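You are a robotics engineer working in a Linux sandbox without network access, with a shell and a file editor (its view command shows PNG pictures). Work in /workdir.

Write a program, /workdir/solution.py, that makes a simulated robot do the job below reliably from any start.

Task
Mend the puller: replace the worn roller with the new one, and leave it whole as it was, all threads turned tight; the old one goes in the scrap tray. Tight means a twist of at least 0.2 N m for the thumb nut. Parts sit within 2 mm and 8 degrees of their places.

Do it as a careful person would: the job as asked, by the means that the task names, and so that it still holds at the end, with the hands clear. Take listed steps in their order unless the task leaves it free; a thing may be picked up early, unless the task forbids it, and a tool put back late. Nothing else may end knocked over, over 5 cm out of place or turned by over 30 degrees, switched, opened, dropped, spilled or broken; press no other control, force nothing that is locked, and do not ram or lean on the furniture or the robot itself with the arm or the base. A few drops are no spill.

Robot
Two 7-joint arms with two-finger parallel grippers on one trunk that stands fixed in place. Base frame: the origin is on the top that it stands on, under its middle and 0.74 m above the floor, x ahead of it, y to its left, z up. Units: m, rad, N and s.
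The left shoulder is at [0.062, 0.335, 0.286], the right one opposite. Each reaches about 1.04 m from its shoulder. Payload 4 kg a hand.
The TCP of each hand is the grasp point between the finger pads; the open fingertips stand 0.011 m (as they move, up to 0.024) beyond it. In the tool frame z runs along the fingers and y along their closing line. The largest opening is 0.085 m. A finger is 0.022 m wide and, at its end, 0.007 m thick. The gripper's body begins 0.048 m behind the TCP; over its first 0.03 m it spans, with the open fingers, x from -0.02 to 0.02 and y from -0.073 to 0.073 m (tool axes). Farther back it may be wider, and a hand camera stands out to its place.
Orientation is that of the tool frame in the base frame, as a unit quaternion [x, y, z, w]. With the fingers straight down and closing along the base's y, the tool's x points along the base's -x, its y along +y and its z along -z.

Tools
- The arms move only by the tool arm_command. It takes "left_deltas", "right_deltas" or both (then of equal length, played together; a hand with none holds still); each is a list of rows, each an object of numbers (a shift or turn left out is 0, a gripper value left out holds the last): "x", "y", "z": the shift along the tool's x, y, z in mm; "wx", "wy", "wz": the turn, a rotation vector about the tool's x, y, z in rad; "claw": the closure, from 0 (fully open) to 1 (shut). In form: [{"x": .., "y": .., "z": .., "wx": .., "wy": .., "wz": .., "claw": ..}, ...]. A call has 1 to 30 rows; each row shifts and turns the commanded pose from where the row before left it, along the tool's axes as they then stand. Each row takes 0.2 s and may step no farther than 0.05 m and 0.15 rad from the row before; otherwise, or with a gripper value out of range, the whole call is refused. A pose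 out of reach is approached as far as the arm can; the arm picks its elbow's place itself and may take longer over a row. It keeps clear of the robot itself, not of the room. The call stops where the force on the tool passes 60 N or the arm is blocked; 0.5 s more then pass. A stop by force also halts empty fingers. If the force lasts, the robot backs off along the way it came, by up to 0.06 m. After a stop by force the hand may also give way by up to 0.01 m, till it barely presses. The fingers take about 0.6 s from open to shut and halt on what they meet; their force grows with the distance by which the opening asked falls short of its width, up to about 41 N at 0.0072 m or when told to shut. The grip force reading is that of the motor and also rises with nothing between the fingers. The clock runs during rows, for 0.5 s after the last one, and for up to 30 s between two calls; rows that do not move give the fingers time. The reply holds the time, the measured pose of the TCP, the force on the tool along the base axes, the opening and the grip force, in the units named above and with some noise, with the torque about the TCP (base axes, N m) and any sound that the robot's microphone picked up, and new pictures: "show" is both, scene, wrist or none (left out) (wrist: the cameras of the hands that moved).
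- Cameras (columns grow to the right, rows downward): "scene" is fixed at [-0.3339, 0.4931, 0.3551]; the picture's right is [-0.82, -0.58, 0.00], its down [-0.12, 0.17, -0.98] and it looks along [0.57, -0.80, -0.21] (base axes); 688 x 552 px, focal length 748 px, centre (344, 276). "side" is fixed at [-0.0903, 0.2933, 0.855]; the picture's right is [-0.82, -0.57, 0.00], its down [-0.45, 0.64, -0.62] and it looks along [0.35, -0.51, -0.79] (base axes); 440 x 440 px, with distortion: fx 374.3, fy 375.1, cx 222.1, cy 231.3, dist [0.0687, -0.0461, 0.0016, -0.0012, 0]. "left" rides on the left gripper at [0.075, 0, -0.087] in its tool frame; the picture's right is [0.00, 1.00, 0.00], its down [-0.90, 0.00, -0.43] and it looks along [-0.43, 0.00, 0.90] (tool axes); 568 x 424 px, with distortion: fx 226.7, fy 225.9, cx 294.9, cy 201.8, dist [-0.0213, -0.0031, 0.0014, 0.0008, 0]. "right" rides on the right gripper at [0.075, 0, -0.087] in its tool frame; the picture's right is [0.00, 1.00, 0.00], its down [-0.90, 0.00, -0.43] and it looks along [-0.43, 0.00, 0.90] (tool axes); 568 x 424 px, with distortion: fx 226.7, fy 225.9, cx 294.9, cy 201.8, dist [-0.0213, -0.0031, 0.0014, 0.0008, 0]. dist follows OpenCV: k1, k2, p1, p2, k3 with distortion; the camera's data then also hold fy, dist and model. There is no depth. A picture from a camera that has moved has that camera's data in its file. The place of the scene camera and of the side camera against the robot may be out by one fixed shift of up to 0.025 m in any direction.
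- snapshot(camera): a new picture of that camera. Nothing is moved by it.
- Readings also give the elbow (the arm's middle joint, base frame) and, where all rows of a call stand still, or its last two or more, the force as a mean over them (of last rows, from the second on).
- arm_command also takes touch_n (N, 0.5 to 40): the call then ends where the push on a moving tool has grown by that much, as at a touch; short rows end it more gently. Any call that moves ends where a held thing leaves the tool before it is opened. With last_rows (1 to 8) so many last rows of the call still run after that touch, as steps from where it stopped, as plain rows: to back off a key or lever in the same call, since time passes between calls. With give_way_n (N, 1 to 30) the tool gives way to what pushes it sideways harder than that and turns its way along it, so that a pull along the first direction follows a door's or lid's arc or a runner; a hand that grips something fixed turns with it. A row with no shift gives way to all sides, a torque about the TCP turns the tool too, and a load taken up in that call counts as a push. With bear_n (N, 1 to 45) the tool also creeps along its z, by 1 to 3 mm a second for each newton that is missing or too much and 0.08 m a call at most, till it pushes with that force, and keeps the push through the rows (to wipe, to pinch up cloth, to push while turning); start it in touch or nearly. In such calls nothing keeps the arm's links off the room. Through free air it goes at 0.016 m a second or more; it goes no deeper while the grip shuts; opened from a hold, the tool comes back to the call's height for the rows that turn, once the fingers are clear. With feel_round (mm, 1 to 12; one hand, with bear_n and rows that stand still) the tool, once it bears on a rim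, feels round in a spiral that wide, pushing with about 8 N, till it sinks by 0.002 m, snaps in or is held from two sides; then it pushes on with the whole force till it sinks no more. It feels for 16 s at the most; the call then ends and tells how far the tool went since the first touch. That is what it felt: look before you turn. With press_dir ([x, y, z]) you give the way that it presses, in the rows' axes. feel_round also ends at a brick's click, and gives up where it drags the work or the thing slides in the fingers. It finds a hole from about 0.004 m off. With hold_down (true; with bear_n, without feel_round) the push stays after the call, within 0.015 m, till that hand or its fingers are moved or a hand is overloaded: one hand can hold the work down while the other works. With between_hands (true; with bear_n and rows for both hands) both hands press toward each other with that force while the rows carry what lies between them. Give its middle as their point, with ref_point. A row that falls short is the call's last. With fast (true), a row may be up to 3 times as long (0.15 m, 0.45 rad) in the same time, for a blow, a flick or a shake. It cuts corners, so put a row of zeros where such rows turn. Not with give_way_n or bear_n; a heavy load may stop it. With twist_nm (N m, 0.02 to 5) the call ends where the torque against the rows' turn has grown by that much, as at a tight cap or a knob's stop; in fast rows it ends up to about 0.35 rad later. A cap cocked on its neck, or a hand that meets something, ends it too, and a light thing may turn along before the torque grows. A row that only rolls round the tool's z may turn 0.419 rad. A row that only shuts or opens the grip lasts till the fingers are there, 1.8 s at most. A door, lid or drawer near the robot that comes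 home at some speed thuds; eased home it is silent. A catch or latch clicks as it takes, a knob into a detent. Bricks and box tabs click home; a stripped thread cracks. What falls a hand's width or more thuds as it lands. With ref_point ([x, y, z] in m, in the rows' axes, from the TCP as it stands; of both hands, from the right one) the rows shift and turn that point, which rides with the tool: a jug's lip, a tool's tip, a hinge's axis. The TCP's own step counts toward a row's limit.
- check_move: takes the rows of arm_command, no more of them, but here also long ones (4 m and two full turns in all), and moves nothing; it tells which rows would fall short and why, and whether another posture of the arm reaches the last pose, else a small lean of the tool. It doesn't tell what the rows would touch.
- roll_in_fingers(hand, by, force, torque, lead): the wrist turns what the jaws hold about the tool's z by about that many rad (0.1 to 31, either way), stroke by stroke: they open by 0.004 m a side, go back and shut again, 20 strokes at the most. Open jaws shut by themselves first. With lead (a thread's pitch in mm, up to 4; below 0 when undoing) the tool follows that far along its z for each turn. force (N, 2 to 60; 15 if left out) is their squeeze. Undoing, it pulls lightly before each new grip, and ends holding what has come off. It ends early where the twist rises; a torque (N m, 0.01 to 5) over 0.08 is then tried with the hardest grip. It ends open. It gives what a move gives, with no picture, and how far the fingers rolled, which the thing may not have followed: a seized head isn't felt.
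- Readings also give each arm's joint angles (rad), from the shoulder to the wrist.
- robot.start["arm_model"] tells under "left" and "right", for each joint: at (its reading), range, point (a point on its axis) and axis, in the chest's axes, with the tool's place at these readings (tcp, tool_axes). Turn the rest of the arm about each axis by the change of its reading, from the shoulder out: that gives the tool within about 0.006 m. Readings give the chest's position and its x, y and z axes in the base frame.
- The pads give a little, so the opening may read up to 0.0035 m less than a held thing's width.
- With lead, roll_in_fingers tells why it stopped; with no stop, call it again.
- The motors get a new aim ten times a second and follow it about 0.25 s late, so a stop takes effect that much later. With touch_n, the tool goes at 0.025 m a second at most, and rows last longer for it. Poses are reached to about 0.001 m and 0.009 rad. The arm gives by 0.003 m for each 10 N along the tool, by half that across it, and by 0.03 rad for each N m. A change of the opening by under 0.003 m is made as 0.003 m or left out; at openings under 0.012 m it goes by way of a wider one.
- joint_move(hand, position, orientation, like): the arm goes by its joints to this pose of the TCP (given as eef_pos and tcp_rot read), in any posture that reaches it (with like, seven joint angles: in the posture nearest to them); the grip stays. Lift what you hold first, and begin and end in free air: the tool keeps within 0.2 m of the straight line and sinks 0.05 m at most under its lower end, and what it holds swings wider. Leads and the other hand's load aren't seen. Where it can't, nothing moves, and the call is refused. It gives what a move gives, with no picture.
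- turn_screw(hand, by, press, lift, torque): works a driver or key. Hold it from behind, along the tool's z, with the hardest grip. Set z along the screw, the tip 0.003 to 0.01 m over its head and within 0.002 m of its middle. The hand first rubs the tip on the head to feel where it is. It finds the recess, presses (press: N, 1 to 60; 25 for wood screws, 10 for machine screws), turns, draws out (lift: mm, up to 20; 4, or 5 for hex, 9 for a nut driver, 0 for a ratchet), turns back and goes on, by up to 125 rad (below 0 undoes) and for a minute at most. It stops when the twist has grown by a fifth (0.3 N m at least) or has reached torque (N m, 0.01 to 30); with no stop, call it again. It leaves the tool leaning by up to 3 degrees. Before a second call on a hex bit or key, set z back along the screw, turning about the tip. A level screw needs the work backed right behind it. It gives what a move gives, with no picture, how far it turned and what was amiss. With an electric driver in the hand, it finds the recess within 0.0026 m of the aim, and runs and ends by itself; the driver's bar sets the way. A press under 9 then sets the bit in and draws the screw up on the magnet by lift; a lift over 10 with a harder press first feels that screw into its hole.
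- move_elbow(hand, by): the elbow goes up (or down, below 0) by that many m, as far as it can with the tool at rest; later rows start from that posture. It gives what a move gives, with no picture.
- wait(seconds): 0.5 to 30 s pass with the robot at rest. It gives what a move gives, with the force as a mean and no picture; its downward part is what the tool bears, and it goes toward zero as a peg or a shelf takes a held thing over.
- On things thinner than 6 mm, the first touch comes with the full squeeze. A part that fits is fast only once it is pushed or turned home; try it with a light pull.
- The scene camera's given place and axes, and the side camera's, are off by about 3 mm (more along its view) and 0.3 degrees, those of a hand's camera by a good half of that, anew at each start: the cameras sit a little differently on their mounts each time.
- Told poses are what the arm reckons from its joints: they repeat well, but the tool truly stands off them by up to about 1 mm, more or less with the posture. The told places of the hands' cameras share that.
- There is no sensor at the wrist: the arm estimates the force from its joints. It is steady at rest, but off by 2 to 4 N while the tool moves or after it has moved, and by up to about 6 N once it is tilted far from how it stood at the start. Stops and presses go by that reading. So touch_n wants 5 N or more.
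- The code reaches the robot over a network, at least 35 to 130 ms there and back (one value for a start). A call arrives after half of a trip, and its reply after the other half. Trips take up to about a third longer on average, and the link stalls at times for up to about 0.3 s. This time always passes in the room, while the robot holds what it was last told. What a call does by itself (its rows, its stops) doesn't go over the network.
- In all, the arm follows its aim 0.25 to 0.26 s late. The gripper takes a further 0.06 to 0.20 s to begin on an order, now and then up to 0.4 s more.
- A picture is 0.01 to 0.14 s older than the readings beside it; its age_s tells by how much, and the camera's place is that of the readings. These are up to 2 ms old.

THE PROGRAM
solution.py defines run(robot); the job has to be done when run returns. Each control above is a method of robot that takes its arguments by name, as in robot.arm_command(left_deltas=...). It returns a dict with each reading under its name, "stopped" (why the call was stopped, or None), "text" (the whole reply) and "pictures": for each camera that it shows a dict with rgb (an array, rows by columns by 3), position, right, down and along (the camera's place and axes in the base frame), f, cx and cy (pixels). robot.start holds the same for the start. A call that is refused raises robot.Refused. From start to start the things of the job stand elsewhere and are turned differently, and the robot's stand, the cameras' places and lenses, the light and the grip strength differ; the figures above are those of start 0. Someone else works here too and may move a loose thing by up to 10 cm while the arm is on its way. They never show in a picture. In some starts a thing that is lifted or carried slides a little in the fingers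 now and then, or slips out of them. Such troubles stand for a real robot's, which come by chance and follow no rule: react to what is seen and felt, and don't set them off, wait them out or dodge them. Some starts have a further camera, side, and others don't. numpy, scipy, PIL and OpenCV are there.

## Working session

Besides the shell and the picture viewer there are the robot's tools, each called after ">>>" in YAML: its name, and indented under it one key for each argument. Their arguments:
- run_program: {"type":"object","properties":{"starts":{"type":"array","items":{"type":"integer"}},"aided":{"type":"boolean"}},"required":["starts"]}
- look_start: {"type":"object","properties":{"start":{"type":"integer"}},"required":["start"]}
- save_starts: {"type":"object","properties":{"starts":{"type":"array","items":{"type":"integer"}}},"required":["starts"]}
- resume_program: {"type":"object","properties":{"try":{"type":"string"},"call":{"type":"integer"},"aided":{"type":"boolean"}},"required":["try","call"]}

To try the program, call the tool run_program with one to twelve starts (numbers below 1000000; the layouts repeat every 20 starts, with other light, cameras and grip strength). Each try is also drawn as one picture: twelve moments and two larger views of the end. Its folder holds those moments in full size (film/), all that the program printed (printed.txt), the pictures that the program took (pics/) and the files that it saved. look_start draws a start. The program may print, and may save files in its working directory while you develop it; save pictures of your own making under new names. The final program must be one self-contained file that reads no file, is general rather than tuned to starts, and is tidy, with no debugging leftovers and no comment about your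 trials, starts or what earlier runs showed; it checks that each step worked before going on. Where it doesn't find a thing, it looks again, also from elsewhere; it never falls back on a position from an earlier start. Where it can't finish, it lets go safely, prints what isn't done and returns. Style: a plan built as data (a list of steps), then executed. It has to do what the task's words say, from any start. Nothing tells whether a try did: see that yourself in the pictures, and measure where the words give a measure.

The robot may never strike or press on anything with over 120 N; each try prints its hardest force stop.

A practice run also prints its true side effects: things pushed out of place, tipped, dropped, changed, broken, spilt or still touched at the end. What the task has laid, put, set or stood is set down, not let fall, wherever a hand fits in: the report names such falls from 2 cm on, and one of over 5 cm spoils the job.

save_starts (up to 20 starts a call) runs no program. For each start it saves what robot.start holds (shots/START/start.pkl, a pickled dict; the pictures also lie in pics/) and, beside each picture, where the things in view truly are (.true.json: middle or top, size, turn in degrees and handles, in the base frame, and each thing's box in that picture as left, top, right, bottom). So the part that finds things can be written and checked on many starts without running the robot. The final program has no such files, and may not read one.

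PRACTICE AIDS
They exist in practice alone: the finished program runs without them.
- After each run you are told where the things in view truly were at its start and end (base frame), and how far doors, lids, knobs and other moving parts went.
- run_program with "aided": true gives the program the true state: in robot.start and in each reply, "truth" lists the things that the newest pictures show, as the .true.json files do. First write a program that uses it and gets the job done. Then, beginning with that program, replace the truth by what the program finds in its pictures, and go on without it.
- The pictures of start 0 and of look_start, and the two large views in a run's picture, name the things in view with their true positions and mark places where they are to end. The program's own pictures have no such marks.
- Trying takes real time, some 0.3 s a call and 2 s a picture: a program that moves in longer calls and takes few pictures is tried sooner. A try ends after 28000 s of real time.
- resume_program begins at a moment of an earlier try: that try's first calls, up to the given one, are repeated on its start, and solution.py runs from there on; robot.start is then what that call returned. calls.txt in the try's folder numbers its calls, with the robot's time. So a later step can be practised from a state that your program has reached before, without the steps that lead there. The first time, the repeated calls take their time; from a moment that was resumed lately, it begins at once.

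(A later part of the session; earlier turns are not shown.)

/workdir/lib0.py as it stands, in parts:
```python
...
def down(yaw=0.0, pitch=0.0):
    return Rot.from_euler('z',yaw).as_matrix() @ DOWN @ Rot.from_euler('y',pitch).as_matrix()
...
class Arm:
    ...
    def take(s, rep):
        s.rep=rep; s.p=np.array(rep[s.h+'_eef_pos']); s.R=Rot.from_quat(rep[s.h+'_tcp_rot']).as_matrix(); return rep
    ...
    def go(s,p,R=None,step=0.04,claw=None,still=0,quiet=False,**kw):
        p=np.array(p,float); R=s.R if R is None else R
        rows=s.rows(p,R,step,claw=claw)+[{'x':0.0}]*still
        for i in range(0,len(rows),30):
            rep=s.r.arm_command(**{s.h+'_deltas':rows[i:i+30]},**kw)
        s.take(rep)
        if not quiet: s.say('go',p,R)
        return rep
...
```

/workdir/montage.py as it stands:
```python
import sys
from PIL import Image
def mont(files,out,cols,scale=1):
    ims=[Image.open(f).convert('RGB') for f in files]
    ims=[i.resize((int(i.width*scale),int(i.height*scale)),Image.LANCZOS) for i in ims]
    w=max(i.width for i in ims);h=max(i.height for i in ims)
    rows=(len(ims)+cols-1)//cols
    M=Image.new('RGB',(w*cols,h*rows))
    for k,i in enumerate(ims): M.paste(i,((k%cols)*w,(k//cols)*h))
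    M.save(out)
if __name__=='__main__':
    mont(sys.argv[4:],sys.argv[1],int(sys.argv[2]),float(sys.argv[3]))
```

```bash
cd /workdir; head -45 runs/003_start5/printed.txt | cut -c1-220; ls runs/003_start5 runs/003_start5/pics; P=runs/003_start5/pics; python3 montage.py v/b.png 3 1.15 $(ls $P/*left.png | tail -6)
```

```text
l go [0.2899 0.0251 0.2504] err [-0.1  0.1  0.4] rot [ 2.8 -0.  -2.8] F [0.2, 0.7, 0.9] M [-0.22, -0.11, -0.05] op 0.0853 g 0.1 q7 0.508 stop None t 3.4
   TEXT: left joints allow a turn about the tool's z of: [3.665, -3.84] ['stopped', 'text', 't', "left joints allow a turn about the tool's z of", 'truth', 'pictures']
l claw0.100 [0.2899 0.0252 0.2505]  F [0.3, 0.8, 1.0] M [-0.23, -0.1, -0.06] op 0.0764 g 0.1 q7 0.508 stop None t 4.4
l claw0.200 [0.2899 0.0252 0.2504]  F [0.3, 0.6, 1.0] M [-0.2, -0.11, -0.06] op 0.0685 g 0.0 q7 0.508 stop None t 5.3
l claw0.300 [0.2899 0.0252 0.2505]  F [0.4, 0.7, 0.7] M [-0.2, -0.09, -0.05] op 0.0592 g 0.1 q7 0.508 stop None t 6.3
l claw0.400 [0.2899 0.0252 0.2505]  F [0.3, 0.6, 0.8] M [-0.2, -0.11, -0.06] op 0.0512 g 0.1 q7 0.508 stop None t 7.4
l claw0.500 [0.2899 0.0252 0.2505]  F [0.2, 0.8, 0.9] M [-0.23, -0.11, -0.06] op 0.0424 g 0.0 q7 0.508 stop None t 8.4
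l claw0.600 [0.2899 0.0252 0.2505]  F [0.2, 0.8, 0.9] M [-0.22, -0.12, -0.05] op 0.0344 g 0.1 q7 0.508 stop None t 9.3
l claw0.700 [0.2899 0.0252 0.2505]  F [0.3, 0.7, 0.9] M [-0.2, -0.1, -0.05] op 0.0252 g 0.1 q7 0.508 stop None t 10.3
l claw0.800 [0.29   0.0252 0.2505]  F [0.3, 0.7, 1.0] M [-0.2, -0.11, -0.05] op 0.0172 g 0.1 q7 0.508 stop None t 11.2
l claw0.900 [0.2899 0.0252 0.2504]  F [0.3, 0.7, 1.0] M [-0.2, -0.1, -0.05] op 0.0088 g 0.1 q7 0.508 stop None t 12.2
l claw1.000 [0.2899 0.0252 0.2505]  F [0.3, 0.8, 0.9] M [-0.22, -0.11, -0.05] op 0.0 g 34.9 q7 0.508 stop None t 13.1
l claw0.000 [0.29   0.0252 0.2504]  F [0.3, 0.7, 0.9] M [-0.22, -0.1, -0.05] op 0.0848 g 0.1 q7 0.508 stop None t 14.5
l go [0.2901 0.0247 0.13  ] err [ 0.1 -0.3  0. ] rot [-1.4  1.4 -2.8] F [-0.4, -0.6, 0.7] M [-0.05, -0.29, -0.12] op 0.0848 g 0.0 q7 0.394 stop None t 15.8
l go [0.2898 0.0246 0.1299] err [-0.2 -0.4 -0.1] rot [-2.8  0.   5.7] F [1.0, -0.4, 0.3] M [-0.03, -0.04, -0.07] op 0.0848 g 0.1 q7 0.387 stop None t 16.6
l go [0.2906 0.0256 0.1299] err [ 0.6  0.6 -0.1] rot [-2.8  0.  -2.8] F [-0.8, -0.7, -0.3] M [0.01, -0.23, -0.04] op 0.0848 g 0.1 q7 0.398 stop None t 17.3
l go [0.2897 0.0242 0.1306] err [-0.3 -0.8  0.6] rot [4.2 1.4 7.1] F [-0.1, -0.7, -0.1] M [-0.06, -0.12, -0.05] op 0.0848 g 0.1 q7 0.386 stop None t 18.2
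l go [0.2901 0.0255 0.1299] err [-0.1  0.5 -0.1] rot [-5.7 -2.8 -5.7] F [-0.1, -0.1, -0.8] M [-0.28, -0.15, 0.0] op 0.0848 g 0.0 q7 0.4 stop None t 18.9
l go [0.2901 0.0253 0.13  ] err [-0.3  0.3  0. ] rot [4.2 1.4 2.8] F [0.6, 0.3, 0.5] M [-0.24, 0.02, -0.04] op 0.0848 g 0.1 q7 0.389 stop None t 19.7
l go [0.2913 0.0246 0.13  ] err [ 0.7 -0.4  0. ] rot [4.2 1.4 2.8] F [-0.3, -0.9, 0.8] M [-0.02, -0.17, 0.03] op 0.0848 g 0.1 q7 0.391 stop None t 20.4
l go [0.2898 0.0252 0.1299] err [-0.8  0.  -0.1] rot [-5.7 -2.8 -5.7] F [-0.4, 1.0, 0.9] M [-0.37, -0.22, -0.08] op 0.0848 g 0.1 q7 0.398 stop None t 21.2
l go [0.2908 0.0259 0.1301] err [0.2 0.5 0.1] rot [4.2 1.4 2.8] F [0.2, 0.0, 0.1] M [-0.15, -0.11, -0.06] op 0.0848 g 0.0 q7 0.393 stop None t 21.9
l go [0.2901 0.0243 0.1299] err [ 0.1 -0.7 -0.1] rot [-4.2 -1.4 -2.8] F [-0.5, 0.1, 0.1] M [-0.15, -0.12, -0.02] op 0.0848 g 0.1 q7 0.396 stop None t 22.7
l go [0.2899 0.0253 0.1295] err [-0.1  0.3 -0.5] rot [-2.8  0.  -2.8] F [-0.5, -0.4, 0.0] M [-0.08, -0.14, -0.04] op 0.0848 g 0.0 q7 0.396 stop None t 23.4
l fine2 [0.2905 0.0249 0.13  ] err [ 0.5 -0.1  0. ] rot [-2. -2. -4.] F [-0.3, -0.2, 0.7] M [-0.21, -0.14, 0.0] op 0.0848 g 0.0 q7 1.663 stop None t 28.6
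l fine2 [0.2902 0.0251 0.13  ] err [0.2 0.1 0. ] rot [-4.5  0.3  0.5] F [-0.7, 0.0, -0.1] M [-0.11, -0.14, -0.06] op 0.0848 g 0.0 q7 1.031 stop None t 32.7
l fine2 [0.29   0.0251 0.1302] err [0.  0.1 0.2] rot [-2.8  0.  -2.8] F [-0.5, 0.0, 0.5] M [-0.12, -0.11, 0.03] op 0.0848 g 0.0 q7 0.391 stop None t 36.8
l fine2 [0.2902 0.0252 0.1302] err [0.2 0.2 0.2] rot [-3.7  1.5 -3.1] F [0.0, -0.7, 0.5] M [0.02, -0.07, 0.03] op 0.0848 g 0.1 q7 -0.258 stop None t 40.9
l fine2 [0.2899 0.0254 0.1299] err [-0.1  0.4 -0.1] rot [ 2. -0. -6.] F [-0.5, 0.4, 1.1] M [-0.17, -0.22, -0.22] op 0.0848 g 0.0 q7 -0.923 stop None t 45.2
l fine2 [0.29   0.0252 0.1302] err [0.  0.2 0.2] rot [-1.4  4.2  2.8] F [-0.8, -0.6, 1.0] M [-0.06, -0.1, -0.04] op 0.0848 g 0.2 q7 0.387 stop None t 50.5
l fine2 [ 0.2895 -0.0349  0.1291] err [-0.5  0.1 -0.9] rot [ 1.4 -4.2  5.7] F [1.0, -0.4, 1.0] M [-0.07, 0.11, -0.05] op 0.0424 g 0.1 q7 0.29 stop None t 54.2
l fine2 [ 0.2908 -0.035   0.1007] err [ 0.8 -0.  -0.3] rot [ 1.4 -1.4  7.1] F [-0.5, -0.8, 0.0] M [-0.03, -0.2, 0.0] op 0.0424 g 0.1 q7 0.267 stop None t 57.6
l claw1.000 [ 0.2895 -0.0352  0.1006]  F [-2.9, -0.3, 1.9] M [-0.17, -0.02, 0.01] op 0.0256 g 42.8 q7 0.269 stop None t 58.8
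l roll [ 0.2899 -0.035   0.1019] err [-0.1 -0.   0.9] rot [   -8.9     0.  -3141.6] F [0.8, -0.5, -1.0] M [-0.07, -0.05, -0.12] op 0.0389 g 0.1 q7 -2.093 stop None t 87.2
   TEXT: fingers rolled: -6.283 | strokes: 3 ['stopped', 'text', 't', 'fingers rolled', 'strokes', 'truth', 'pictures']
[{'name': 'thumb nut', 'centre': [0.29, 0.085, 0.082], 'size': [0.027, 0.026, 0.015], 'yaw': -90.0, 'tilt': 0, 'foot_top_z': [0.075, 0.09]}, {'name': 'thumb nut', 'centre': [0.29, -0.035, 0.084], 'size': [0.027, 0.026, 0
l roll [ 0.2899 -0.0353  0.103 ] err [-0.1 -0.3  2. ] rot [   4.4   -0.  3135.9] F [0.1, -0.6, 0.1] M [0.01, -0.12, -0.02] op 0.0389 g 0.0 q7 -2.098 stop None t 125.2
   TEXT: fingers rolled: -6.283 | strokes: 3 ['stopped', 'text', 't', 'fingers rolled', 'strokes', 'truth', 'pictures']
[{'name': 'thumb nut', 'centre': [0.29, 0.085, 0.082], 'size': [0.027, 0.026, 0.015], 'yaw': -90.0, 'tilt': 0, 'foot_top_z': [0.075, 0.09]}, {'name': 'thumb nut', 'centre': [0.29, -0.035, 0.085], 'size': [0.027, 0.026, 0
l roll [ 0.2898 -0.0351  0.1041] err [-0.2 -0.1  3.1] rot [   2.2    6.6 3134.5] F [0.4, 0.0, 0.6] M [-0.18, -0.01, -0.04] op 0.0389 g 0.1 q7 -2.084 stop None t 163.1
   TEXT: fingers rolled: -6.283 | strokes: 3 ['stopped', 'text', 't', 'fingers rolled', 'strokes', 'truth', 'pictures']
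[{'name': 'thumb nut', 'centre': [0.29, 0.085, 0.082], 'size': [0.027, 0.026, 0.015], 'yaw': -90.0, 'tilt': 0, 'foot_top_z': [0.075, 0.09]}, {'name': 'thumb nut', 'centre': [0.29, -0.035, 0.086], 'size': [0.027, 0.026, 0
runs/003_start5:
calls.txt
film
film.png
log.pkl
pics
printed.txt
solution.py

runs/003_start5/pics:
000_left.json
000_left.png
000_right.json
000_right.png
000_scene.json
000_scene.png
000_side.json
000_side.png
002_left.json
002_left.png
034_left.json
034_left.png
040_left.json
040_left.png
045_left.json
045_left.png
051_left.json
051_left.png
057_left.json
057_left.png
068_left.json
068_left.png
073_left.json
073_left.png
075_left.json
075_left.png
078_left.json
078_left.png
081_left.json
081_left.png
084_left.json
084_left.png
```

View /workdir/v/b.png

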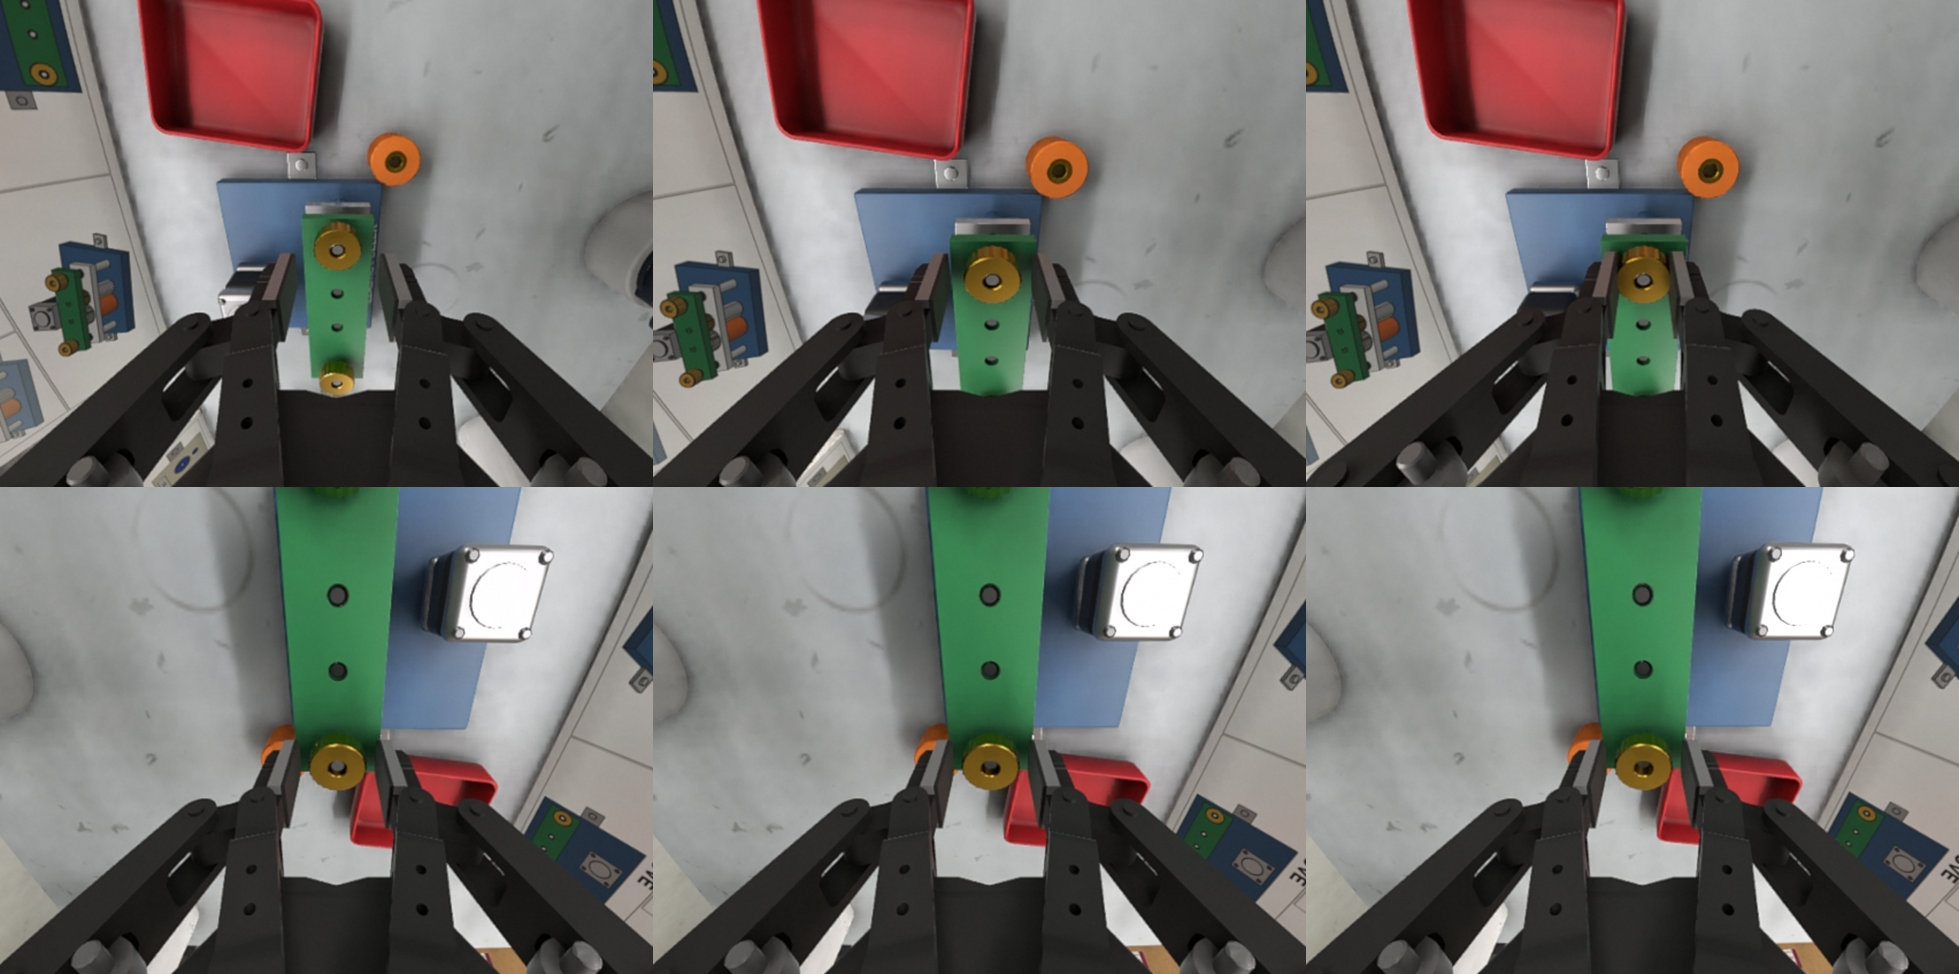

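```bash
cd /workdir; python3 -c "
import pickle,numpy as np
np.set_printoptions(suppress=True,linewidth=200,precision=4)
from scipy.spatial.transform import Rotation as Rot
for p in pickle.load(open('runs/003_start5/log.pkl','rb')):
    C=np.stack([p['right'],p['down'],p['along']],1)
    print(p['tag'],p['R'].T@(p['position']-p['p'])*1000,Rot.from_matrix(p['R'].T@C).as_rotvec(),p['age_s'])
for s in range(8):
  d=pickle.load(open(f'shots/{s}/start.pkl','rb'))
  for h in ('left','right'):
    p=d['pictures'][h]; R=Rot.from_quat(d[h+'_tcp_rot']).as_matrix()
    C=np.stack([p['right'],p['down'],p['along']],1)
    print(s,h,R.T@(p['position']-d[h+'_eef_pos'])*1000,Rot.from_matrix(R.T@C).as_rotvec(),p['f'],p.get('fy'),p['cx'],p['cy'],p.get('dist'),p['rgb'].shape)
"
cat lib0.py > solution.py; cat >> solution.py <<'E'
def run(robot):
    L=Arm(robot,'left')
    T={t['name']:t for t in robot.start['truth']}
    c=np.array(T['gear cover']['centre'])
    L.go([c[0],c[1],0.15],down(Y),still=2)
    p0=L.p.copy(); R0=L.R.copy(); cum=np.zeros(3)
    def st(d,n=0,w=0):
        nonlocal cum
        cum=cum+d
        rep=robot.arm_command(left_deltas=[dict(x=float(d[0]),y=float(d[1]),z=float(d[2]),wz=w)]+[{'x':0.0}]*n); L.take(rep)
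        print(d,n,'cum',np.round(cum,2),'dev',np.round(R0.T@(L.p-p0)*1000-cum,2),'rot',np.round(Rot.from_matrix(R0.T@L.R).as_rotvec()*1000,1),rep['left_joint angles'],rep['left_force'])
    for i in range(8): st(np.array([0.2,0,0]))
    for i in range(8): st(np.array([-0.2,0,0]))
    for i in range(3): st(np.array([0,0,0]),3)
    for i in range(5): st(np.array([0,0.3,0]),3)
    for i in range(5): st(np.array([0,-0.3,0]),3)
    for i in range(5): st(np.array([0,0,3]),0)
    for i in range(5): st(np.array([0,0,-3]),0)
    for i in range(2): st(np.array([0,0,20]),0); st(np.array([0,0,0]),4); st(np.array([0,0,-20]),0); st(np.array([0,0,0]),4)
    for i in range(3): st(np.array([20,0,0]),0); st(np.array([-20,0,0]),0); 
E
```

```text
hi [ 75.4553  -0.2138 -86.5138] [-0.3486 -0.3498  1.5434] 0.037
cal0 [ 74.6261  -0.3722 -86.7492] [-0.3488 -0.3485  1.5425] 0.03
cal45 [ 75.1048  -0.3584 -86.5461] [-0.3491 -0.3491  1.5426] 0.033
cal90 [ 75.4447  -0.3131 -86.5869] [-0.3502 -0.3498  1.5416] 0.026
cal135 [ 75.1572   0.1581 -86.6846] [-0.3482 -0.3501  1.5423] 0.025
cal180 [ 75.3041   0.3742 -87.0014] [-0.3498 -0.3467  1.5422] 0.044
nut_above [ 75.3785  -0.1405 -86.606 ] [-0.3498 -0.3476  1.543 ] 0.03
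nut_around [ 75.5782   0.1121 -86.7068] [-0.3481 -0.3503  1.5434] 0.045
nut_grip [ 75.6577  -0.3713 -86.9144] [-0.3477 -0.3481  1.5439] 0.041
rolled [ 74.6     0.11  -86.602] [-0.3483 -0.3484  1.5434] 0.047
rolled [ 74.9026   0.1307 -86.8013] [-0.3485 -0.3498  1.5426] 0.021
rolled [ 74.937    0.2468 -86.7193] [-0.3488 -0.3498  1.5433] 0.021
0 left [ 75.    0.1 -86.4] [-0.3503 -0.35    1.5425] 226.7 225.9 294.9 201.8 [-0.0213 -0.0031  0.0014  0.0008  0.    ] (424, 568, 3)
0 right [ 74.1     -0.8746 -87.2984] [-0.3512 -0.3497  1.5434] 226.7 225.9 294.9 201.8 [-0.0213 -0.0031  0.0014  0.0008  0.    ] (424, 568, 3)
1 left [ 75.354    0.3222 -86.8015] [-0.3479 -0.3496  1.5422] 226.7 225.9 294.9 201.8 [-0.0213 -0.0031  0.0014  0.0008  0.    ] (424, 568, 3)
1 right [ 74.8   1.6 -87.8] [-0.3502 -0.3497  1.5432] 226.7 225.9 294.9 201.8 [-0.0213 -0.0031  0.0014  0.0008  0.    ] (424, 568, 3)
2 left [ 74.8271   0.2502 -86.8498] [-0.3475 -0.3492  1.543 ] 226.7 225.9 294.9 201.8 [-0.0213 -0.0031  0.0014  0.0008  0.    ] (424, 568, 3)
2 right [ 74.0986  -0.4964 -87.3   ] [-0.3493 -0.35    1.5427] 226.7 225.9 294.9 201.8 [-0.0213 -0.0031  0.0014  0.0008  0.    ] (424, 568, 3)
3 left [ 75.1     -0.3732 -86.5994] [-0.3482 -0.3488  1.543 ] 226.7 225.9 294.9 201.8 [-0.0213 -0.0031  0.0014  0.0008  0.    ] (424, 568, 3)
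3 right [ 75.9241  -0.552  -87.552 ] [-0.3466 -0.3493  1.5435] 226.7 225.9 294.9 201.8 [-0.0213 -0.0031  0.0014  0.0008  0.    ] (424, 568, 3)
4 left [ 75.3264  -0.3    -86.8508] [-0.3493 -0.3478  1.5437] 226.7 225.9 294.9 201.8 [-0.0213 -0.0031  0.0014  0.0008  0.    ] (424, 568, 3)
4 right [ 75.9012   0.5482 -87.6   ] [-0.3491 -0.3476  1.5424] 226.7 225.9 294.9 201.8 [-0.0213 -0.0031  0.0014  0.0008  0.    ] (424, 568, 3)
5 left [ 74.9  -0.1 -86.8] [-0.3484 -0.3485  1.5436] 226.7 225.9 294.9 201.8 [-0.0213 -0.0031  0.0014  0.0008  0.    ] (424, 568, 3)
5 right [ 76.2  -1.1 -87.4] [-0.3498 -0.3489  1.5424] 226.7 225.9 294.9 201.8 [-0.0213 -0.0031  0.0014  0.0008  0.    ] (424, 568, 3)
6 left [ 75.    0.3 -87.1] [-0.3496 -0.3504  1.5444] 226.7 225.9 294.9 201.8 [-0.0213 -0.0031  0.0014  0.0008  0.    ] (424, 568, 3)
6 right [ 74.3755   0.1514 -87.4514] [-0.3495 -0.3496  1.5429] 226.7 225.9 294.9 201.8 [-0.0213 -0.0031  0.0014  0.0008  0.    ] (424, 568, 3)
7 left [ 75.0735   0.25   -86.85  ] [-0.3491 -0.3499  1.545 ] 226.7 225.9 294.9 201.8 [-0.0213 -0.0031  0.0014  0.0008  0.    ] (424, 568, 3)
7 right [ 74.2   0.2 -87.3] [-0.3492 -0.3498  1.5452] 226.7 225.9 294.9 201.8 [-0.0213 -0.0031  0.0014  0.0008  0.    ] (424, 568, 3)
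```

>>> run_program:
  starts: [5]
  aided: true

```text
start 5: the program ran to its end; ended at 54 s after 54 calls; force stops 0; side effects: none; picture: runs/004_start5/film.png
truly, at the start (base frame, m): roller middle [0.249, -0.075, 0.015], turned 0.0 degrees; knurled wheel middle [0.29, 0.008, 0.029], turned -90.0 degrees; bearing plate middle [0.29, 0.025, 0.049], turned -90.0 degrees; gear cover middle [0.29, 0.025, 0.071], turned -90.0 degrees; spacer middle [0.29, 0.085, 0.06], turned -90.0 degrees; thumb nut middle [0.29, 0.085, 0.082], turned -90.0 degrees; thumb nut middle [0.29, -0.035, 0.082], turned -90.0 degrees; worn roller middle [0.29, 0.04, 0.029], turned -90.0 degrees; scrap top [0.36, -0.131, 0.004], turned -8.0 degrees; elastic puller leaflet middle [0.569, -0.067, 0.133], turned -94.0 degrees; scrap tray middle [0.36, -0.131, 0.014], turned -8.0 degrees; tension unit leaflet middle [0.579, 0.485, 0.133], turned -90.0 degrees
truly, at the end (base frame, m): roller middle [0.249, -0.075, 0.015], turned 0.0 degrees; knurled wheel middle [0.29, 0.008, 0.029], turned -90.0 degrees; bearing plate middle [0.29, 0.025, 0.049], turned -90.0 degrees; gear cover middle [0.29, 0.025, 0.071], turned -90.0 degrees; spacer middle [0.29, 0.085, 0.06], turned -90.0 degrees; thumb nut middle [0.29, 0.085, 0.082], turned -90.0 degrees; thumb nut middle [0.29, -0.035, 0.082], turned -90.0 degrees; worn roller middle [0.29, 0.04, 0.029], turned -90.0 degrees; scrap top [0.36, -0.131, 0.004], turned -8.0 degrees; scrap tray middle [0.36, -0.131, 0.014], turned -8.0 degrees; elastic puller leaflet middle [0.569, -0.067, 0.133], turned -94.0 degrees
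32 -0.4  -0.4 ] rot [ 0.   2.8 -0. ] [0.658, 0.424, -0.351, 1.96, 0.199, 0.792, 0.454] [0.1, 0.0, -0.9]
[ 0  0 -3] 0 cum [ 0. -0.  6.] dev [-0.09 -0.6  -0.6 ] rot [ 0.   2.8 -0. ] [0.654, 0.417, -0.354, 1.957, 0.195, 0.803, 0.457] [-0.2, -0.5, -0.6]
[ 0  0 -3] 0 cum [ 0. -0.  3.] dev [ 0.01 -0.3  -0.  ] rot [ 0.   2.8 -0. ] [0.654, 0.414, -0.356, 1.953, 0.194, 0.81, 0.459] [0.0, -0.4, 0.0]
[ 0  0 -3] 0 cum [ 0. -0.  0.] dev [-0.2 -0.2 -0.8] rot [ 0.   2.8 -0. ] [0.651, 0.405, -0.358, 1.948, 0.19, 0.82, 0.463] [0.4, -0.2, -0.1]
[ 0  0 20] 0 cum [ 0. -0. 20.] dev [-0.05 -0.6  -0.2 ] rot [-1.4  1.4  2.8] [0.665, 0.445, -0.344, 1.972, 0.213, 0.761, 0.443] [0.3, 0.2, 0.6]
[0 0 0] 4 cum [ 0. -0. 20.] dev [-0.05 -0.6  -0.1 ] rot [ 0.   2.8 -0. ] [0.663, 0.443, -0.344, 1.974, 0.213, 0.757, 0.442] [0.4, 0.6, -0.2]
[  0   0 -20] 0 cum [ 0. -0.  0.] dev [-0.4 -0.5 -0.5] rot [ 0.   2.8 -0. ] [0.649, 0.405, -0.36, 1.95, 0.192, 0.819, 0.461] [-0.5, 0.1, -0.2]
[0 0 0] 4 cum [ 0. -0.  0.] dev [-0.  -0.3 -0.2] rot [ 0.   2.8 -0. ] [0.651, 0.408, -0.36, 1.948, 0.192, 0.82, 0.461] [-0.7, -0.3, 0.5]
[ 0  0 20] 0 cum [ 0. -0. 20.] dev [ 0.25 -0.4  -0.2 ] rot [-1.4  1.4  2.8] [0.663, 0.447, -0.346, 1.972, 0.215, 0.761, 0.442] [-0.4, 0.2, -0.2]
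[0 0 0] 4 cum [ 0. -0. 20.] dev [ 0.35 -0.6  -0.7 ] rot [ 0.   2.8 -0. ] [0.663, 0.445, -0.346, 1.972, 0.213, 0.759, 0.442] [-0.2, 0.1, -0.4]
[  0   0 -20] 0 cum [ 0. -0.  0.] dev [ 0.6  0.3 -0. ] rot [ 0.   2.8 -0. ] [0.651, 0.407, -0.361, 1.948, 0.194, 0.819, 0.457] [-0.4, 0.9, -0.3]
[0 0 0] 4 cum [ 0. -0.  0.] dev [0.5 0.2 0.4] rot [ 0.   2.8 -0. ] [0.651, 0.408, -0.361, 1.948, 0.194, 0.819, 0.457] [-0.2, 0.7, -0.1]
[20  0  0] 0 cum [20. -0.  0.] dev [ 0.7  -1.06  0.34] rot [0. 0. 0.] [0.689, 0.442, -0.358, 1.894, 0.202, 0.843, 0.424] [0.3, -0.2, 0.7]
[-20   0   0] 0 cum [ 0. -0.  0.] dev [ 0.5 -0.2 -0.3] rot [0.  5.7 0. ] [0.646, 0.408, -0.363, 1.948, 0.194, 0.819, 0.459] [0.4, 0.0, 0.0]
[20  0  0] 0 cum [20. -0.  0.] dev [-0.1  -0.56 -0.36] rot [0. 0. 0.] [0.686, 0.44, -0.36, 1.894, 0.202, 0.845, 0.424] [-0.8, -0.5, 0.4]
[-20   0   0] 0 cum [ 0. -0.  0.] dev [-0.1 -0.1  0. ] rot [0.  5.7 0. ] [0.646, 0.408, -0.365, 1.95, 0.194, 0.819, 0.459] [-0.7, 0.0, 0.7]
[20  0  0] 0 cum [20. -0.  0.] dev [-0.   -0.06 -0.06] rot [0.  0.  2.8] [0.688, 0.44, -0.361, 1.895, 0.204, 0.845, 0.421] [-1.0, 0.9, 0.8]
[-20   0   0] 0 cum [ 0. -0.  0.] dev [ 0.3  0.1 -0. ] rot [0.  5.7 0. ] [0.646, 0.408, -0.367, 1.95, 0.195, 0.819, 0.456] [0.0, -0.1, 0.5]
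```

```bash
cd /workdir; cat runs/004_start5/printed.txt
```

```text
l go [0.2897 0.0253 0.1496] err [-0.3  0.3 -0.4] rot [ 2.8 -0.  -2.8] F [0.2, 0.6, 0.9] M [-0.13, -0.12, -0.07] op 0.0853 g 0.1 q7 0.461 stop None t 3.4
[0.2 0.  0. ] 0 cum [0.2 0.  0. ] dev [-0.2 -0.1 -0.2] rot [ 0.   2.8 -0. ] [0.653, 0.407, -0.356, 1.948, 0.19, 0.819, 0.463] [0.3, 0.5, 0.9]
[0.2 0.  0. ] 0 cum [0.4 0.  0. ] dev [ 0.3 -0.6 -0.2] rot [0. 0. 0.] [0.654, 0.408, -0.356, 1.946, 0.19, 0.82, 0.461] [1.0, 0.4, 0.0]
[0.2 0.  0. ] 0 cum [0.6 0.  0. ] dev [ 0.1 -0.6 -0.2] rot [ 0.   2.8 -0. ] [0.654, 0.408, -0.356, 1.946, 0.19, 0.82, 0.461] [0.7, 0.1, 0.1]
[0.2 0.  0. ] 0 cum [0.8 0.  0. ] dev [-0.1 -0.6 -0.3] rot [ 0.   2.8 -0. ] [0.654, 0.408, -0.356, 1.946, 0.19, 0.82, 0.461] [0.8, -0.1, 0.3]
[0.2 0.  0. ] 0 cum [1. 0. 0.] dev [-0.3 -0.6 -0.2] rot [ 0.   2.8 -0. ] [0.654, 0.408, -0.356, 1.946, 0.19, 0.82, 0.461] [0.8, 0.0, 0.1]
[0.2 0.  0. ] 0 cum [1.2 0.  0. ] dev [-0.5 -0.6 -0.2] rot [ 0.   2.8 -0. ] [0.654, 0.408, -0.356, 1.946, 0.19, 0.82, 0.461] [0.9, 0.1, 0.0]
[0.2 0.  0. ] 0 cum [1.4 0.  0. ] dev [-0.7 -0.6 -0.2] rot [ 0.   2.8 -0. ] [0.654, 0.408, -0.356, 1.946, 0.19, 0.82, 0.461] [0.9, 0.3, 0.1]
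[0.2 0.  0. ] 0 cum [1.6 0.  0. ] dev [-0. -1. -0.] rot [0. 0. 0.] [0.656, 0.41, -0.356, 1.943, 0.19, 0.822, 0.461] [-0.5, -0.2, 0.6]
[-0.2  0.   0. ] 0 cum [1.4 0.  0. ] dev [ 0.2 -1.  -0.1] rot [ 0.   2.8 -0. ] [0.656, 0.41, -0.356, 1.943, 0.19, 0.822, 0.461] [-0.6, -0.2, 0.7]
[-0.2  0.   0. ] 0 cum [1.2 0.  0. ] dev [ 0.3 -1.  -0.1] rot [ 0.   2.8 -0. ] [0.656, 0.41, -0.356, 1.943, 0.19, 0.822, 0.461] [-0.4, -0.2, 0.6]
[-0.2  0.   0. ] 0 cum [1. 0. 0.] dev [-0.4 -0.7 -0. ] rot [ 0.   2.8 -0. ] [0.654, 0.408, -0.356, 1.946, 0.19, 0.82, 0.461] [0.6, -0.7, 1.1]
[-0.2  0.   0. ] 0 cum [0.8 0.  0. ] dev [-0.2 -0.6 -0. ] rot [ 0.   2.8 -0. ] [0.654, 0.408, -0.356, 1.946, 0.19, 0.82, 0.461] [0.3, -0.7, 0.9]
[-0.2  0.   0. ] 0 cum [0.6 0.  0. ] dev [-0.  -0.6  0.1] rot [ 0.   2.8 -0. ] [0.654, 0.408, -0.356, 1.946, 0.19, 0.82, 0.461] [0.5, -0.6, 1.0]
[-0.2  0.   0. ] 0 cum [0.4 0.  0. ] dev [ 0.2 -0.6 -0. ] rot [ 0.   2.8 -0. ] [0.654, 0.408, -0.356, 1.946, 0.19, 0.82, 0.461] [0.5, -0.8, 0.9]
[-0.2  0.   0. ] 0 cum [0.2 0.  0. ] dev [ 0.4 -0.6 -0. ] rot [ 0.   2.8 -0. ] [0.654, 0.408, -0.356, 1.946, 0.19, 0.82, 0.461] [0.3, -1.0, 1.0]
[-0.2  0.   0. ] 0 cum [0. 0. 0.] dev [-0.  -0.2  0.1] rot [ 0.   2.8 -0. ] [0.653, 0.407, -0.356, 1.95, 0.19, 0.819, 0.463] [-0.1, -0.6, 1.1]
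[0 0 0] 3 cum [0. 0. 0.] dev [-0.  -0.2  0.1] rot [ 0.   2.8 -0. ] [0.653, 0.407, -0.356, 1.95, 0.19, 0.819, 0.463] [0.1, -0.6, 1.3]
[0 0 0] 3 cum [0. 0. 0.] dev [-0.  -0.2  0.1] rot [ 0.   2.8 -0. ] [0.653, 0.407, -0.356, 1.95, 0.19, 0.819, 0.463] [-0.2, -0.5, 1.3]
[0 0 0] 3 cum [0. 0. 0.] dev [-0.  -0.2  0.1] rot [ 0.   2.8 -0. ] [0.653, 0.407, -0.356, 1.95, 0.19, 0.819, 0.463] [-0.1, -0.7, 1.3]
[0.  0.3 0. ] 3 cum [0.  0.3 0. ] dev [-0.  -0.5  0.1] rot [ 0.   2.8 -0. ] [0.653, 0.407, -0.356, 1.95, 0.19, 0.819, 0.463] [-0.1, -0.8, 1.3]
[0.  0.3 0. ] 3 cum [0.  0.6 0. ] dev [-0.  -0.8  0.1] rot [ 0.   2.8 -0. ] [0.653, 0.407, -0.356, 1.95, 0.19, 0.819, 0.463] [-0.1, -0.6, 1.2]
[0.  0.3 0. ] 3 cum [0.  0.9 0. ] dev [ 0.2 -0.  -0.1] rot [ 0.   2.8 -0. ] [0.654, 0.407, -0.356, 1.95, 0.19, 0.819, 0.459] [-0.5, -0.5, 0.0]
[0.  0.3 0. ] 3 cum [0.  1.2 0. ] dev [ 0.2 -0.3 -0. ] rot [ 0.   2.8 -0. ] [0.654, 0.407, -0.356, 1.95, 0.19, 0.819, 0.459] [-0.5, -0.8, 0.1]
[0.  0.3 0. ] 3 cum [0.  1.5 0. ] dev [ 0.2 -0.6 -0. ] rot [ 0.   2.8 -0. ] [0.654, 0.407, -0.356, 1.95, 0.19, 0.819, 0.459] [-0.6, -0.7, 0.0]
[ 0.  -0.3  0. ] 3 cum [0.  1.2 0. ] dev [ 0.2 -0.3 -0. ] rot [ 0.   2.8 -0. ] [0.654, 0.407, -0.356, 1.95, 0.19, 0.819, 0.459] [-0.5, -0.6, -0.1]
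[ 0.  -0.3  0. ] 3 cum [0.  0.9 0. ] dev [ 0.2 -0.  -0. ] rot [ 0.   2.8 -0. ] [0.654, 0.407, -0.356, 1.95, 0.19, 0.819, 0.459] [-0.5, -0.7, 0.0]
[ 0.  -0.3  0. ] 3 cum [0.  0.6 0. ] dev [ 0.2  0.3 -0. ] rot [ 0.   2.8 -0. ] [0.654, 0.407, -0.356, 1.95, 0.19, 0.819, 0.459] [-0.6, -0.6, 0.0]
[ 0.  -0.3  0. ] 3 cum [0.  0.3 0. ] dev [-0.3 -0.5  0.2] rot [ 0.   2.8 -0. ] [0.653, 0.407, -0.356, 1.95, 0.19, 0.819, 0.463] [-0.8, 0.4, 0.6]
[ 0.  -0.3  0. ] 3 cum [ 0. -0.  0.] dev [-0.3 -0.2  0.1] rot [ 0.   2.8 -0. ] [0.653, 0.407, -0.356, 1.95, 0.19, 0.819, 0.463] [-0.6, 0.0, 0.8]
[0 0 3] 0 cum [ 0. -0.  3.] dev [ 0.31 -0.5   0.1 ] rot [0. 0. 0.] [0.654, 0.414, -0.354, 1.951, 0.194, 0.81, 0.459] [-0.3, 0.4, -0.7]
[0 0 3] 0 cum [ 0. -0.  6.] dev [ 0.21 -0.4  -0.3 ] rot [0. 0. 0.] [0.656, 0.419, -0.353, 1.955, 0.197, 0.803, 0.457] [0.5, -0.2, 0.6]
[0 0 3] 0 cum [ 0. -0.  9.] dev [ 0.12 -0.4   0.2 ] rot [0.  0.  2.8] [0.658, 0.424, -0.351, 1.96, 0.201, 0.792, 0.454] [-0.5, -0.2, 0.7]
[0 0 3] 0 cum [ 0. -0. 12.] dev [ 0.23 -0.6  -0.4 ] rot [0.  0.  2.8] [0.66, 0.429, -0.349, 1.963, 0.202, 0.784, 0.45] [-0.9, 0.0, 0.4]
[0 0 3] 0 cum [ 0. -0. 15.] dev [ 0.14 -0.5  -0.  ] rot [-1.4  1.4  2.8] [0.663, 0.435, -0.346, 1.967, 0.206, 0.775, 0.449] [-0.4, 0.0, -0.3]
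[ 0  0 -3] 0 cum [ 0. -0. 12.] dev [ 0.23 -0.5  -0.8 ] rot [ 0.   2.8 -0. ] [0.66, 0.428, -0.349, 1.963, 0.202, 0.784, 0.45] [0.3, 0.4, 1.0]
[ 0  0 -3] 0 cum [ 0. -0.  9.] dev [ 0.32 -0.4  -0.4 ] rot [ 0.   2.8 -0. ] [0.658, 0.424, -0.351, 1.96, 0.199, 0.792, 0.454] [0.1, 0.0, -0.9]
[ 0  0 -3] 0 cum [ 0. -0.  6.] dev [-0.09 -0.6  -0.6 ] rot [ 0.   2.8 -0. ] [0.654, 0.417, -0.354, 1.957, 0.195, 0.803, 0.457] [-0.2, -0.5, -0.6]
[ 0  0 -3] 0 cum [ 0. -0.  3.] dev [ 0.01 -0.3  -0.  ] rot [ 0.   2.8 -0. ] [0.654, 0.414, -0.356, 1.953, 0.194, 0.81, 0.459] [0.0, -0.4, 0.0]
[ 0  0 -3] 0 cum [ 0. -0.  0.] dev [-0.2 -0.2 -0.8] rot [ 0.   2.8 -0. ] [0.651, 0.405, -0.358, 1.948, 0.19, 0.82, 0.463] [0.4, -0.2, -0.1]
[ 0  0 20] 0 cum [ 0. -0. 20.] dev [-0.05 -0.6  -0.2 ] rot [-1.4  1.4  2.8] [0.665, 0.445, -0.344, 1.972, 0.213, 0.761, 0.443] [0.3, 0.2, 0.6]
[0 0 0] 4 cum [ 0. -0. 20.] dev [-0.05 -0.6  -0.1 ] rot [ 0.   2.8 -0. ] [0.663, 0.443, -0.344, 1.974, 0.213, 0.757, 0.442] [0.4, 0.6, -0.2]
[  0   0 -20] 0 cum [ 0. -0.  0.] dev [-0.4 -0.5 -0.5] rot [ 0.   2.8 -0. ] [0.649, 0.405, -0.36, 1.95, 0.192, 0.819, 0.461] [-0.5, 0.1, -0.2]
[0 0 0] 4 cum [ 0. -0.  0.] dev [-0.  -0.3 -0.2] rot [ 0.   2.8 -0. ] [0.651, 0.408, -0.36, 1.948, 0.192, 0.82, 0.461] [-0.7, -0.3, 0.5]
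[ 0  0 20] 0 cum [ 0. -0. 20.] dev [ 0.25 -0.4  -0.2 ] rot [-1.4  1.4  2.8] [0.663, 0.447, -0.346, 1.972, 0.215, 0.761, 0.442] [-0.4, 0.2, -0.2]
[0 0 0] 4 cum [ 0. -0. 20.] dev [ 0.35 -0.6  -0.7 ] rot [ 0.   2.8 -0. ] [0.663, 0.445, -0.346, 1.972, 0.213, 0.759, 0.442] [-0.2, 0.1, -0.4]
[  0   0 -20] 0 cum [ 0. -0.  0.] dev [ 0.6  0.3 -0. ] rot [ 0.   2.8 -0. ] [0.651, 0.407, -0.361, 1.948, 0.194, 0.819, 0.457] [-0.4, 0.9, -0.3]
[0 0 0] 4 cum [ 0. -0.  0.] dev [0.5 0.2 0.4] rot [ 0.   2.8 -0. ] [0.651, 0.408, -0.361, 1.948, 0.194, 0.819, 0.457] [-0.2, 0.7, -0.1]
[20  0  0] 0 cum [20. -0.  0.] dev [ 0.7  -1.06  0.34] rot [0. 0. 0.] [0.689, 0.442, -0.358, 1.894, 0.202, 0.843, 0.424] [0.3, -0.2, 0.7]
[-20   0   0] 0 cum [ 0. -0.  0.] dev [ 0.5 -0.2 -0.3] rot [0.  5.7 0. ] [0.646, 0.408, -0.363, 1.948, 0.194, 0.819, 0.459] [0.4, 0.0, 0.0]
[20  0  0] 0 cum [20. -0.  0.] dev [-0.1  -0.56 -0.36] rot [0. 0. 0.] [0.686, 0.44, -0.36, 1.894, 0.202, 0.845, 0.424] [-0.8, -0.5, 0.4]
[-20   0   0] 0 cum [ 0. -0.  0.] dev [-0.1 -0.1  0. ] rot [0.  5.7 0. ] [0.646, 0.408, -0.365, 1.95, 0.194, 0.819, 0.459] [-0.7, 0.0, 0.7]
[20  0  0] 0 cum [20. -0.  0.] dev [-0.   -0.06 -0.06] rot [0.  0.  2.8] [0.688, 0.44, -0.361, 1.895, 0.204, 0.845, 0.421] [-1.0, 0.9, 0.8]
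[-20   0   0] 0 cum [ 0. -0.  0.] dev [ 0.3  0.1 -0. ] rot [0.  5.7 0. ] [0.646, 0.408, -0.367, 1.95, 0.195, 0.819, 0.456] [0.0, -0.1, 0.5]
```

```bash
cd /workdir; cat > lib0.py <<'E'
import numpy as np, pickle, json, cv2
from scipy.spatial.transform import Rotation as Rot
np.set_printoptions(suppress=True,linewidth=200)
DOWN = Rot.from_quat([0,1,0,0]).as_matrix()
def down(yaw=0.0, pitch=0.0):
    return Rot.from_euler('z',yaw).as_matrix() @ DOWN @ Rot.from_euler('y',pitch).as_matrix()
Y=np.pi/2
LOG=[]
def claw_of(w): return float(np.clip(1-w/0.0853,0,1))
class Arm:
    def __init__(s, robot, hand):
        s.r=robot; s.h=hand
        s.take(robot.start if hand+'_eef_pos' in robot.start else robot.wait(seconds=0.5)); s.sync()
    def take(s, rep):
        s.rep=rep; s.p=np.array(rep[s.h+'_eef_pos']); s.R=Rot.from_quat(rep[s.h+'_tcp_rot']).as_matrix(); s.F=np.array(rep[s.h+'_force']); s.op=rep[s.h+'_opening']; return rep
    def sync(s): s.cp=s.p.copy(); s.cR=s.R.copy(); s.n=1
    def rows(s, p, R, step=0.04, turn=0.14, claw=None):
        rv=Rot.from_matrix(s.cR.T@R).as_rotvec()
        if abs(rv[2])>2.0:
            q7=s.rep[s.h+'_joint angles'][6]
            if abs(q7+rv[2])>abs(q7+rv[2]-np.sign(rv[2])*2*np.pi): rv=rv*(1-2*np.pi/np.linalg.norm(rv))
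        if np.hypot(rv[0],rv[1])<0.05: turn=0.14
        n=max(1,int(np.ceil(np.linalg.norm(p-s.cp)/step)),int(np.ceil(np.linalg.norm(rv)/turn)))
        out=[]
        for i in range(n):
            Ri=s.cR@Rot.from_rotvec(rv*i/n).as_matrix()
            d=Ri.T@(p-s.cp)/n*1000
            row=dict(x=d[0],y=d[1],z=d[2],wx=rv[0]/n,wy=rv[1]/n,wz=rv[2]/n)
            if claw is not None: row['claw']=claw
            out.append({k:float(v) for k,v in row.items()})
        return out
    def say(s,tag,p=None,R=None):
        rep=s.rep
        e='' if p is None else f"err {np.round((s.p-p)*1000,1)} rot {np.round(Rot.from_matrix(s.R@R.T).as_rotvec()*1000)}"
        print(s.h[0],tag,np.round(s.p*1000,1),e,'F',rep[s.h+'_force'],'M',rep[s.h+'_moment'],'op',rep[s.h+'_opening'],'g',rep[s.h+'_grasp_force'],'q7',rep[s.h+'_joint angles'][6],rep['stopped'] or '','t',rep['t'],rep.get('sound',''))
    def go(s,p,R=None,step=0.04,claw=None,still=0,quiet=False,free=True,tag='go',**kw):
        p=np.array(p,float); R=s.cR if R is None else R
        rows=s.rows(p,R,step,claw=claw)+[{'x':0.0}]*still
        for i in range(0,len(rows),30):
            rep=s.r.arm_command(**{s.h+'_deltas':rows[i:i+30]},**kw)
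            if rep['stopped']: break
        s.take(rep); s.cp=p.copy(); s.cR=R.copy()
        if not quiet: s.say(tag,p,R)
        if rep['stopped'] or 'bear_n' in kw: s.sync()
        elif free:
            if np.linalg.norm(s.p-p)>0.003 or Rot.from_matrix(s.R@R.T).magnitude()>0.03: s.sync()
            else:
                s.n+=1; a=max(1/s.n,0.15); s.cp+=a*(s.p-s.cp); s.cR=Rot.from_rotvec(a*Rot.from_matrix(s.R@s.cR.T).as_rotvec()).as_matrix()@s.cR
        return rep
    def claw(s,c,quiet=False):
        s.take(s.r.arm_command(**{s.h+'_deltas':[{'claw':float(c)}]}))
        if not quiet: s.say(f'claw{c:.3f}')
    def snap(s,tag):
        r=s.r.snapshot(camera=s.h); pic=dict(r['pictures'][s.h]); pic.update(tag=tag,p=s.p,R=s.R,truth=r.get('truth'),rep={k:v for k,v in s.rep.items() if k!='pictures'}); LOG.append(pic)
        return r
def dump(name='log.pkl'): pickle.dump(LOG,open(name,'wb'))
def extra(rep):
    print('   TEXT:',' | '.join(l for l in rep['text'].split('\n') if not l.startswith(('left_','right_','chest','t:'))))
def tr(r,name): return [(t['centre'],t['yaw'],t['tilt']) for t in r['truth'] if t['name']==name]
def tip(w): return 0.011+(np.sqrt(0.05714**2-(w/2-0.0049)**2)-0.04304)*0.93
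# name, y offset, width, foot, top, grip depth, park xy
PARTS=[('thumb nut',-0.06,0.026,0.075,0.090,0.012,(0.29,0.165)),
       ('thumb nut',0.06,0.026,0.075,0.090,0.012,(0.29,0.21)),
       ('gear cover',0,0.044,0.067,0.075,0.0065,(0.125,0.10)),
       ('spacer',-0.06,0.016,0.053,0.067,0.011,(0.36,0.165)),
       ('spacer',0.06,0.016,0.053,0.067,0.011,(0.36,0.21)),
       ('small gear',-0.017,0.026,0.053,0.063,0.008,(0.21,0.165)),
       ('large gear',0.015,0.036,0.053,0.063,0.008,(0.21,0.215)),
       ('bearing plate',0,0.044,0.045,0.053,0.0065,(0.195,0.04)),
       ('worn roller',0.015,0.036,0.014,0.044,0.018,(0.36,-0.131))]
E
cat lib0.py > solution.py; cat >> solution.py <<'E'
def run(robot):
  try:
    L=Arm(robot,'left')
    c=np.array([0.29,0.025])
    L.go([c[0],c[1],0.25],down(Y),still=2); L.snap('hi')
    for name,dy,w,foot,top,depth,park in PARTS:
        print('=====',name)
        z=top-depth+tip(w); xy=[c[0],c[1]+dy]
        L.go(xy+[0.14],down(Y),claw=claw_of(w+0.014)); L.snap(name+' above')
        L.go(xy+[z],down(Y),step=0.015); L.snap(name+' around')
        L.claw(1.0)
        if 'nut' in name:
            for k in range(4):
                r=robot.roll_in_fingers(hand='left',by=-31,force=40,lead=-1.25,torque=1.0); L.take(r); L.sync(); L.say('roll'); extra(r)
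                r=L.snap('rolled'); print(tr(r,name))
                if L.op<0.029: break
        else: L.snap(name+' grip')
        L.go([L.cp[0],L.cp[1],0.14],step=0.01,tag='lift'); r=L.snap(name+' lifted'); print(tr(r,name))
        L.go([*park,0.14],down(Y))
        zz=z-foot+(0.004 if 'roller' in name else 0)
        L.go([*park,zz+0.005],down(Y)); L.snap(name+' over park')
        L.go([*park,zz-0.0005],down(Y),step=0.002,free=False,still=2,tag='set')
        L.claw(claw_of(w+0.014))
        L.go([*park,zz+0.03],down(Y)); r=L.snap(name+' parked'); print(tr(r,name))
        L.go([*park,0.14],down(Y),quiet=True)
    L.go([c[0],c[1],0.14],down(Y),claw=0); L.snap('bare')
  finally: dump()
E
```

```text
(no output)
```

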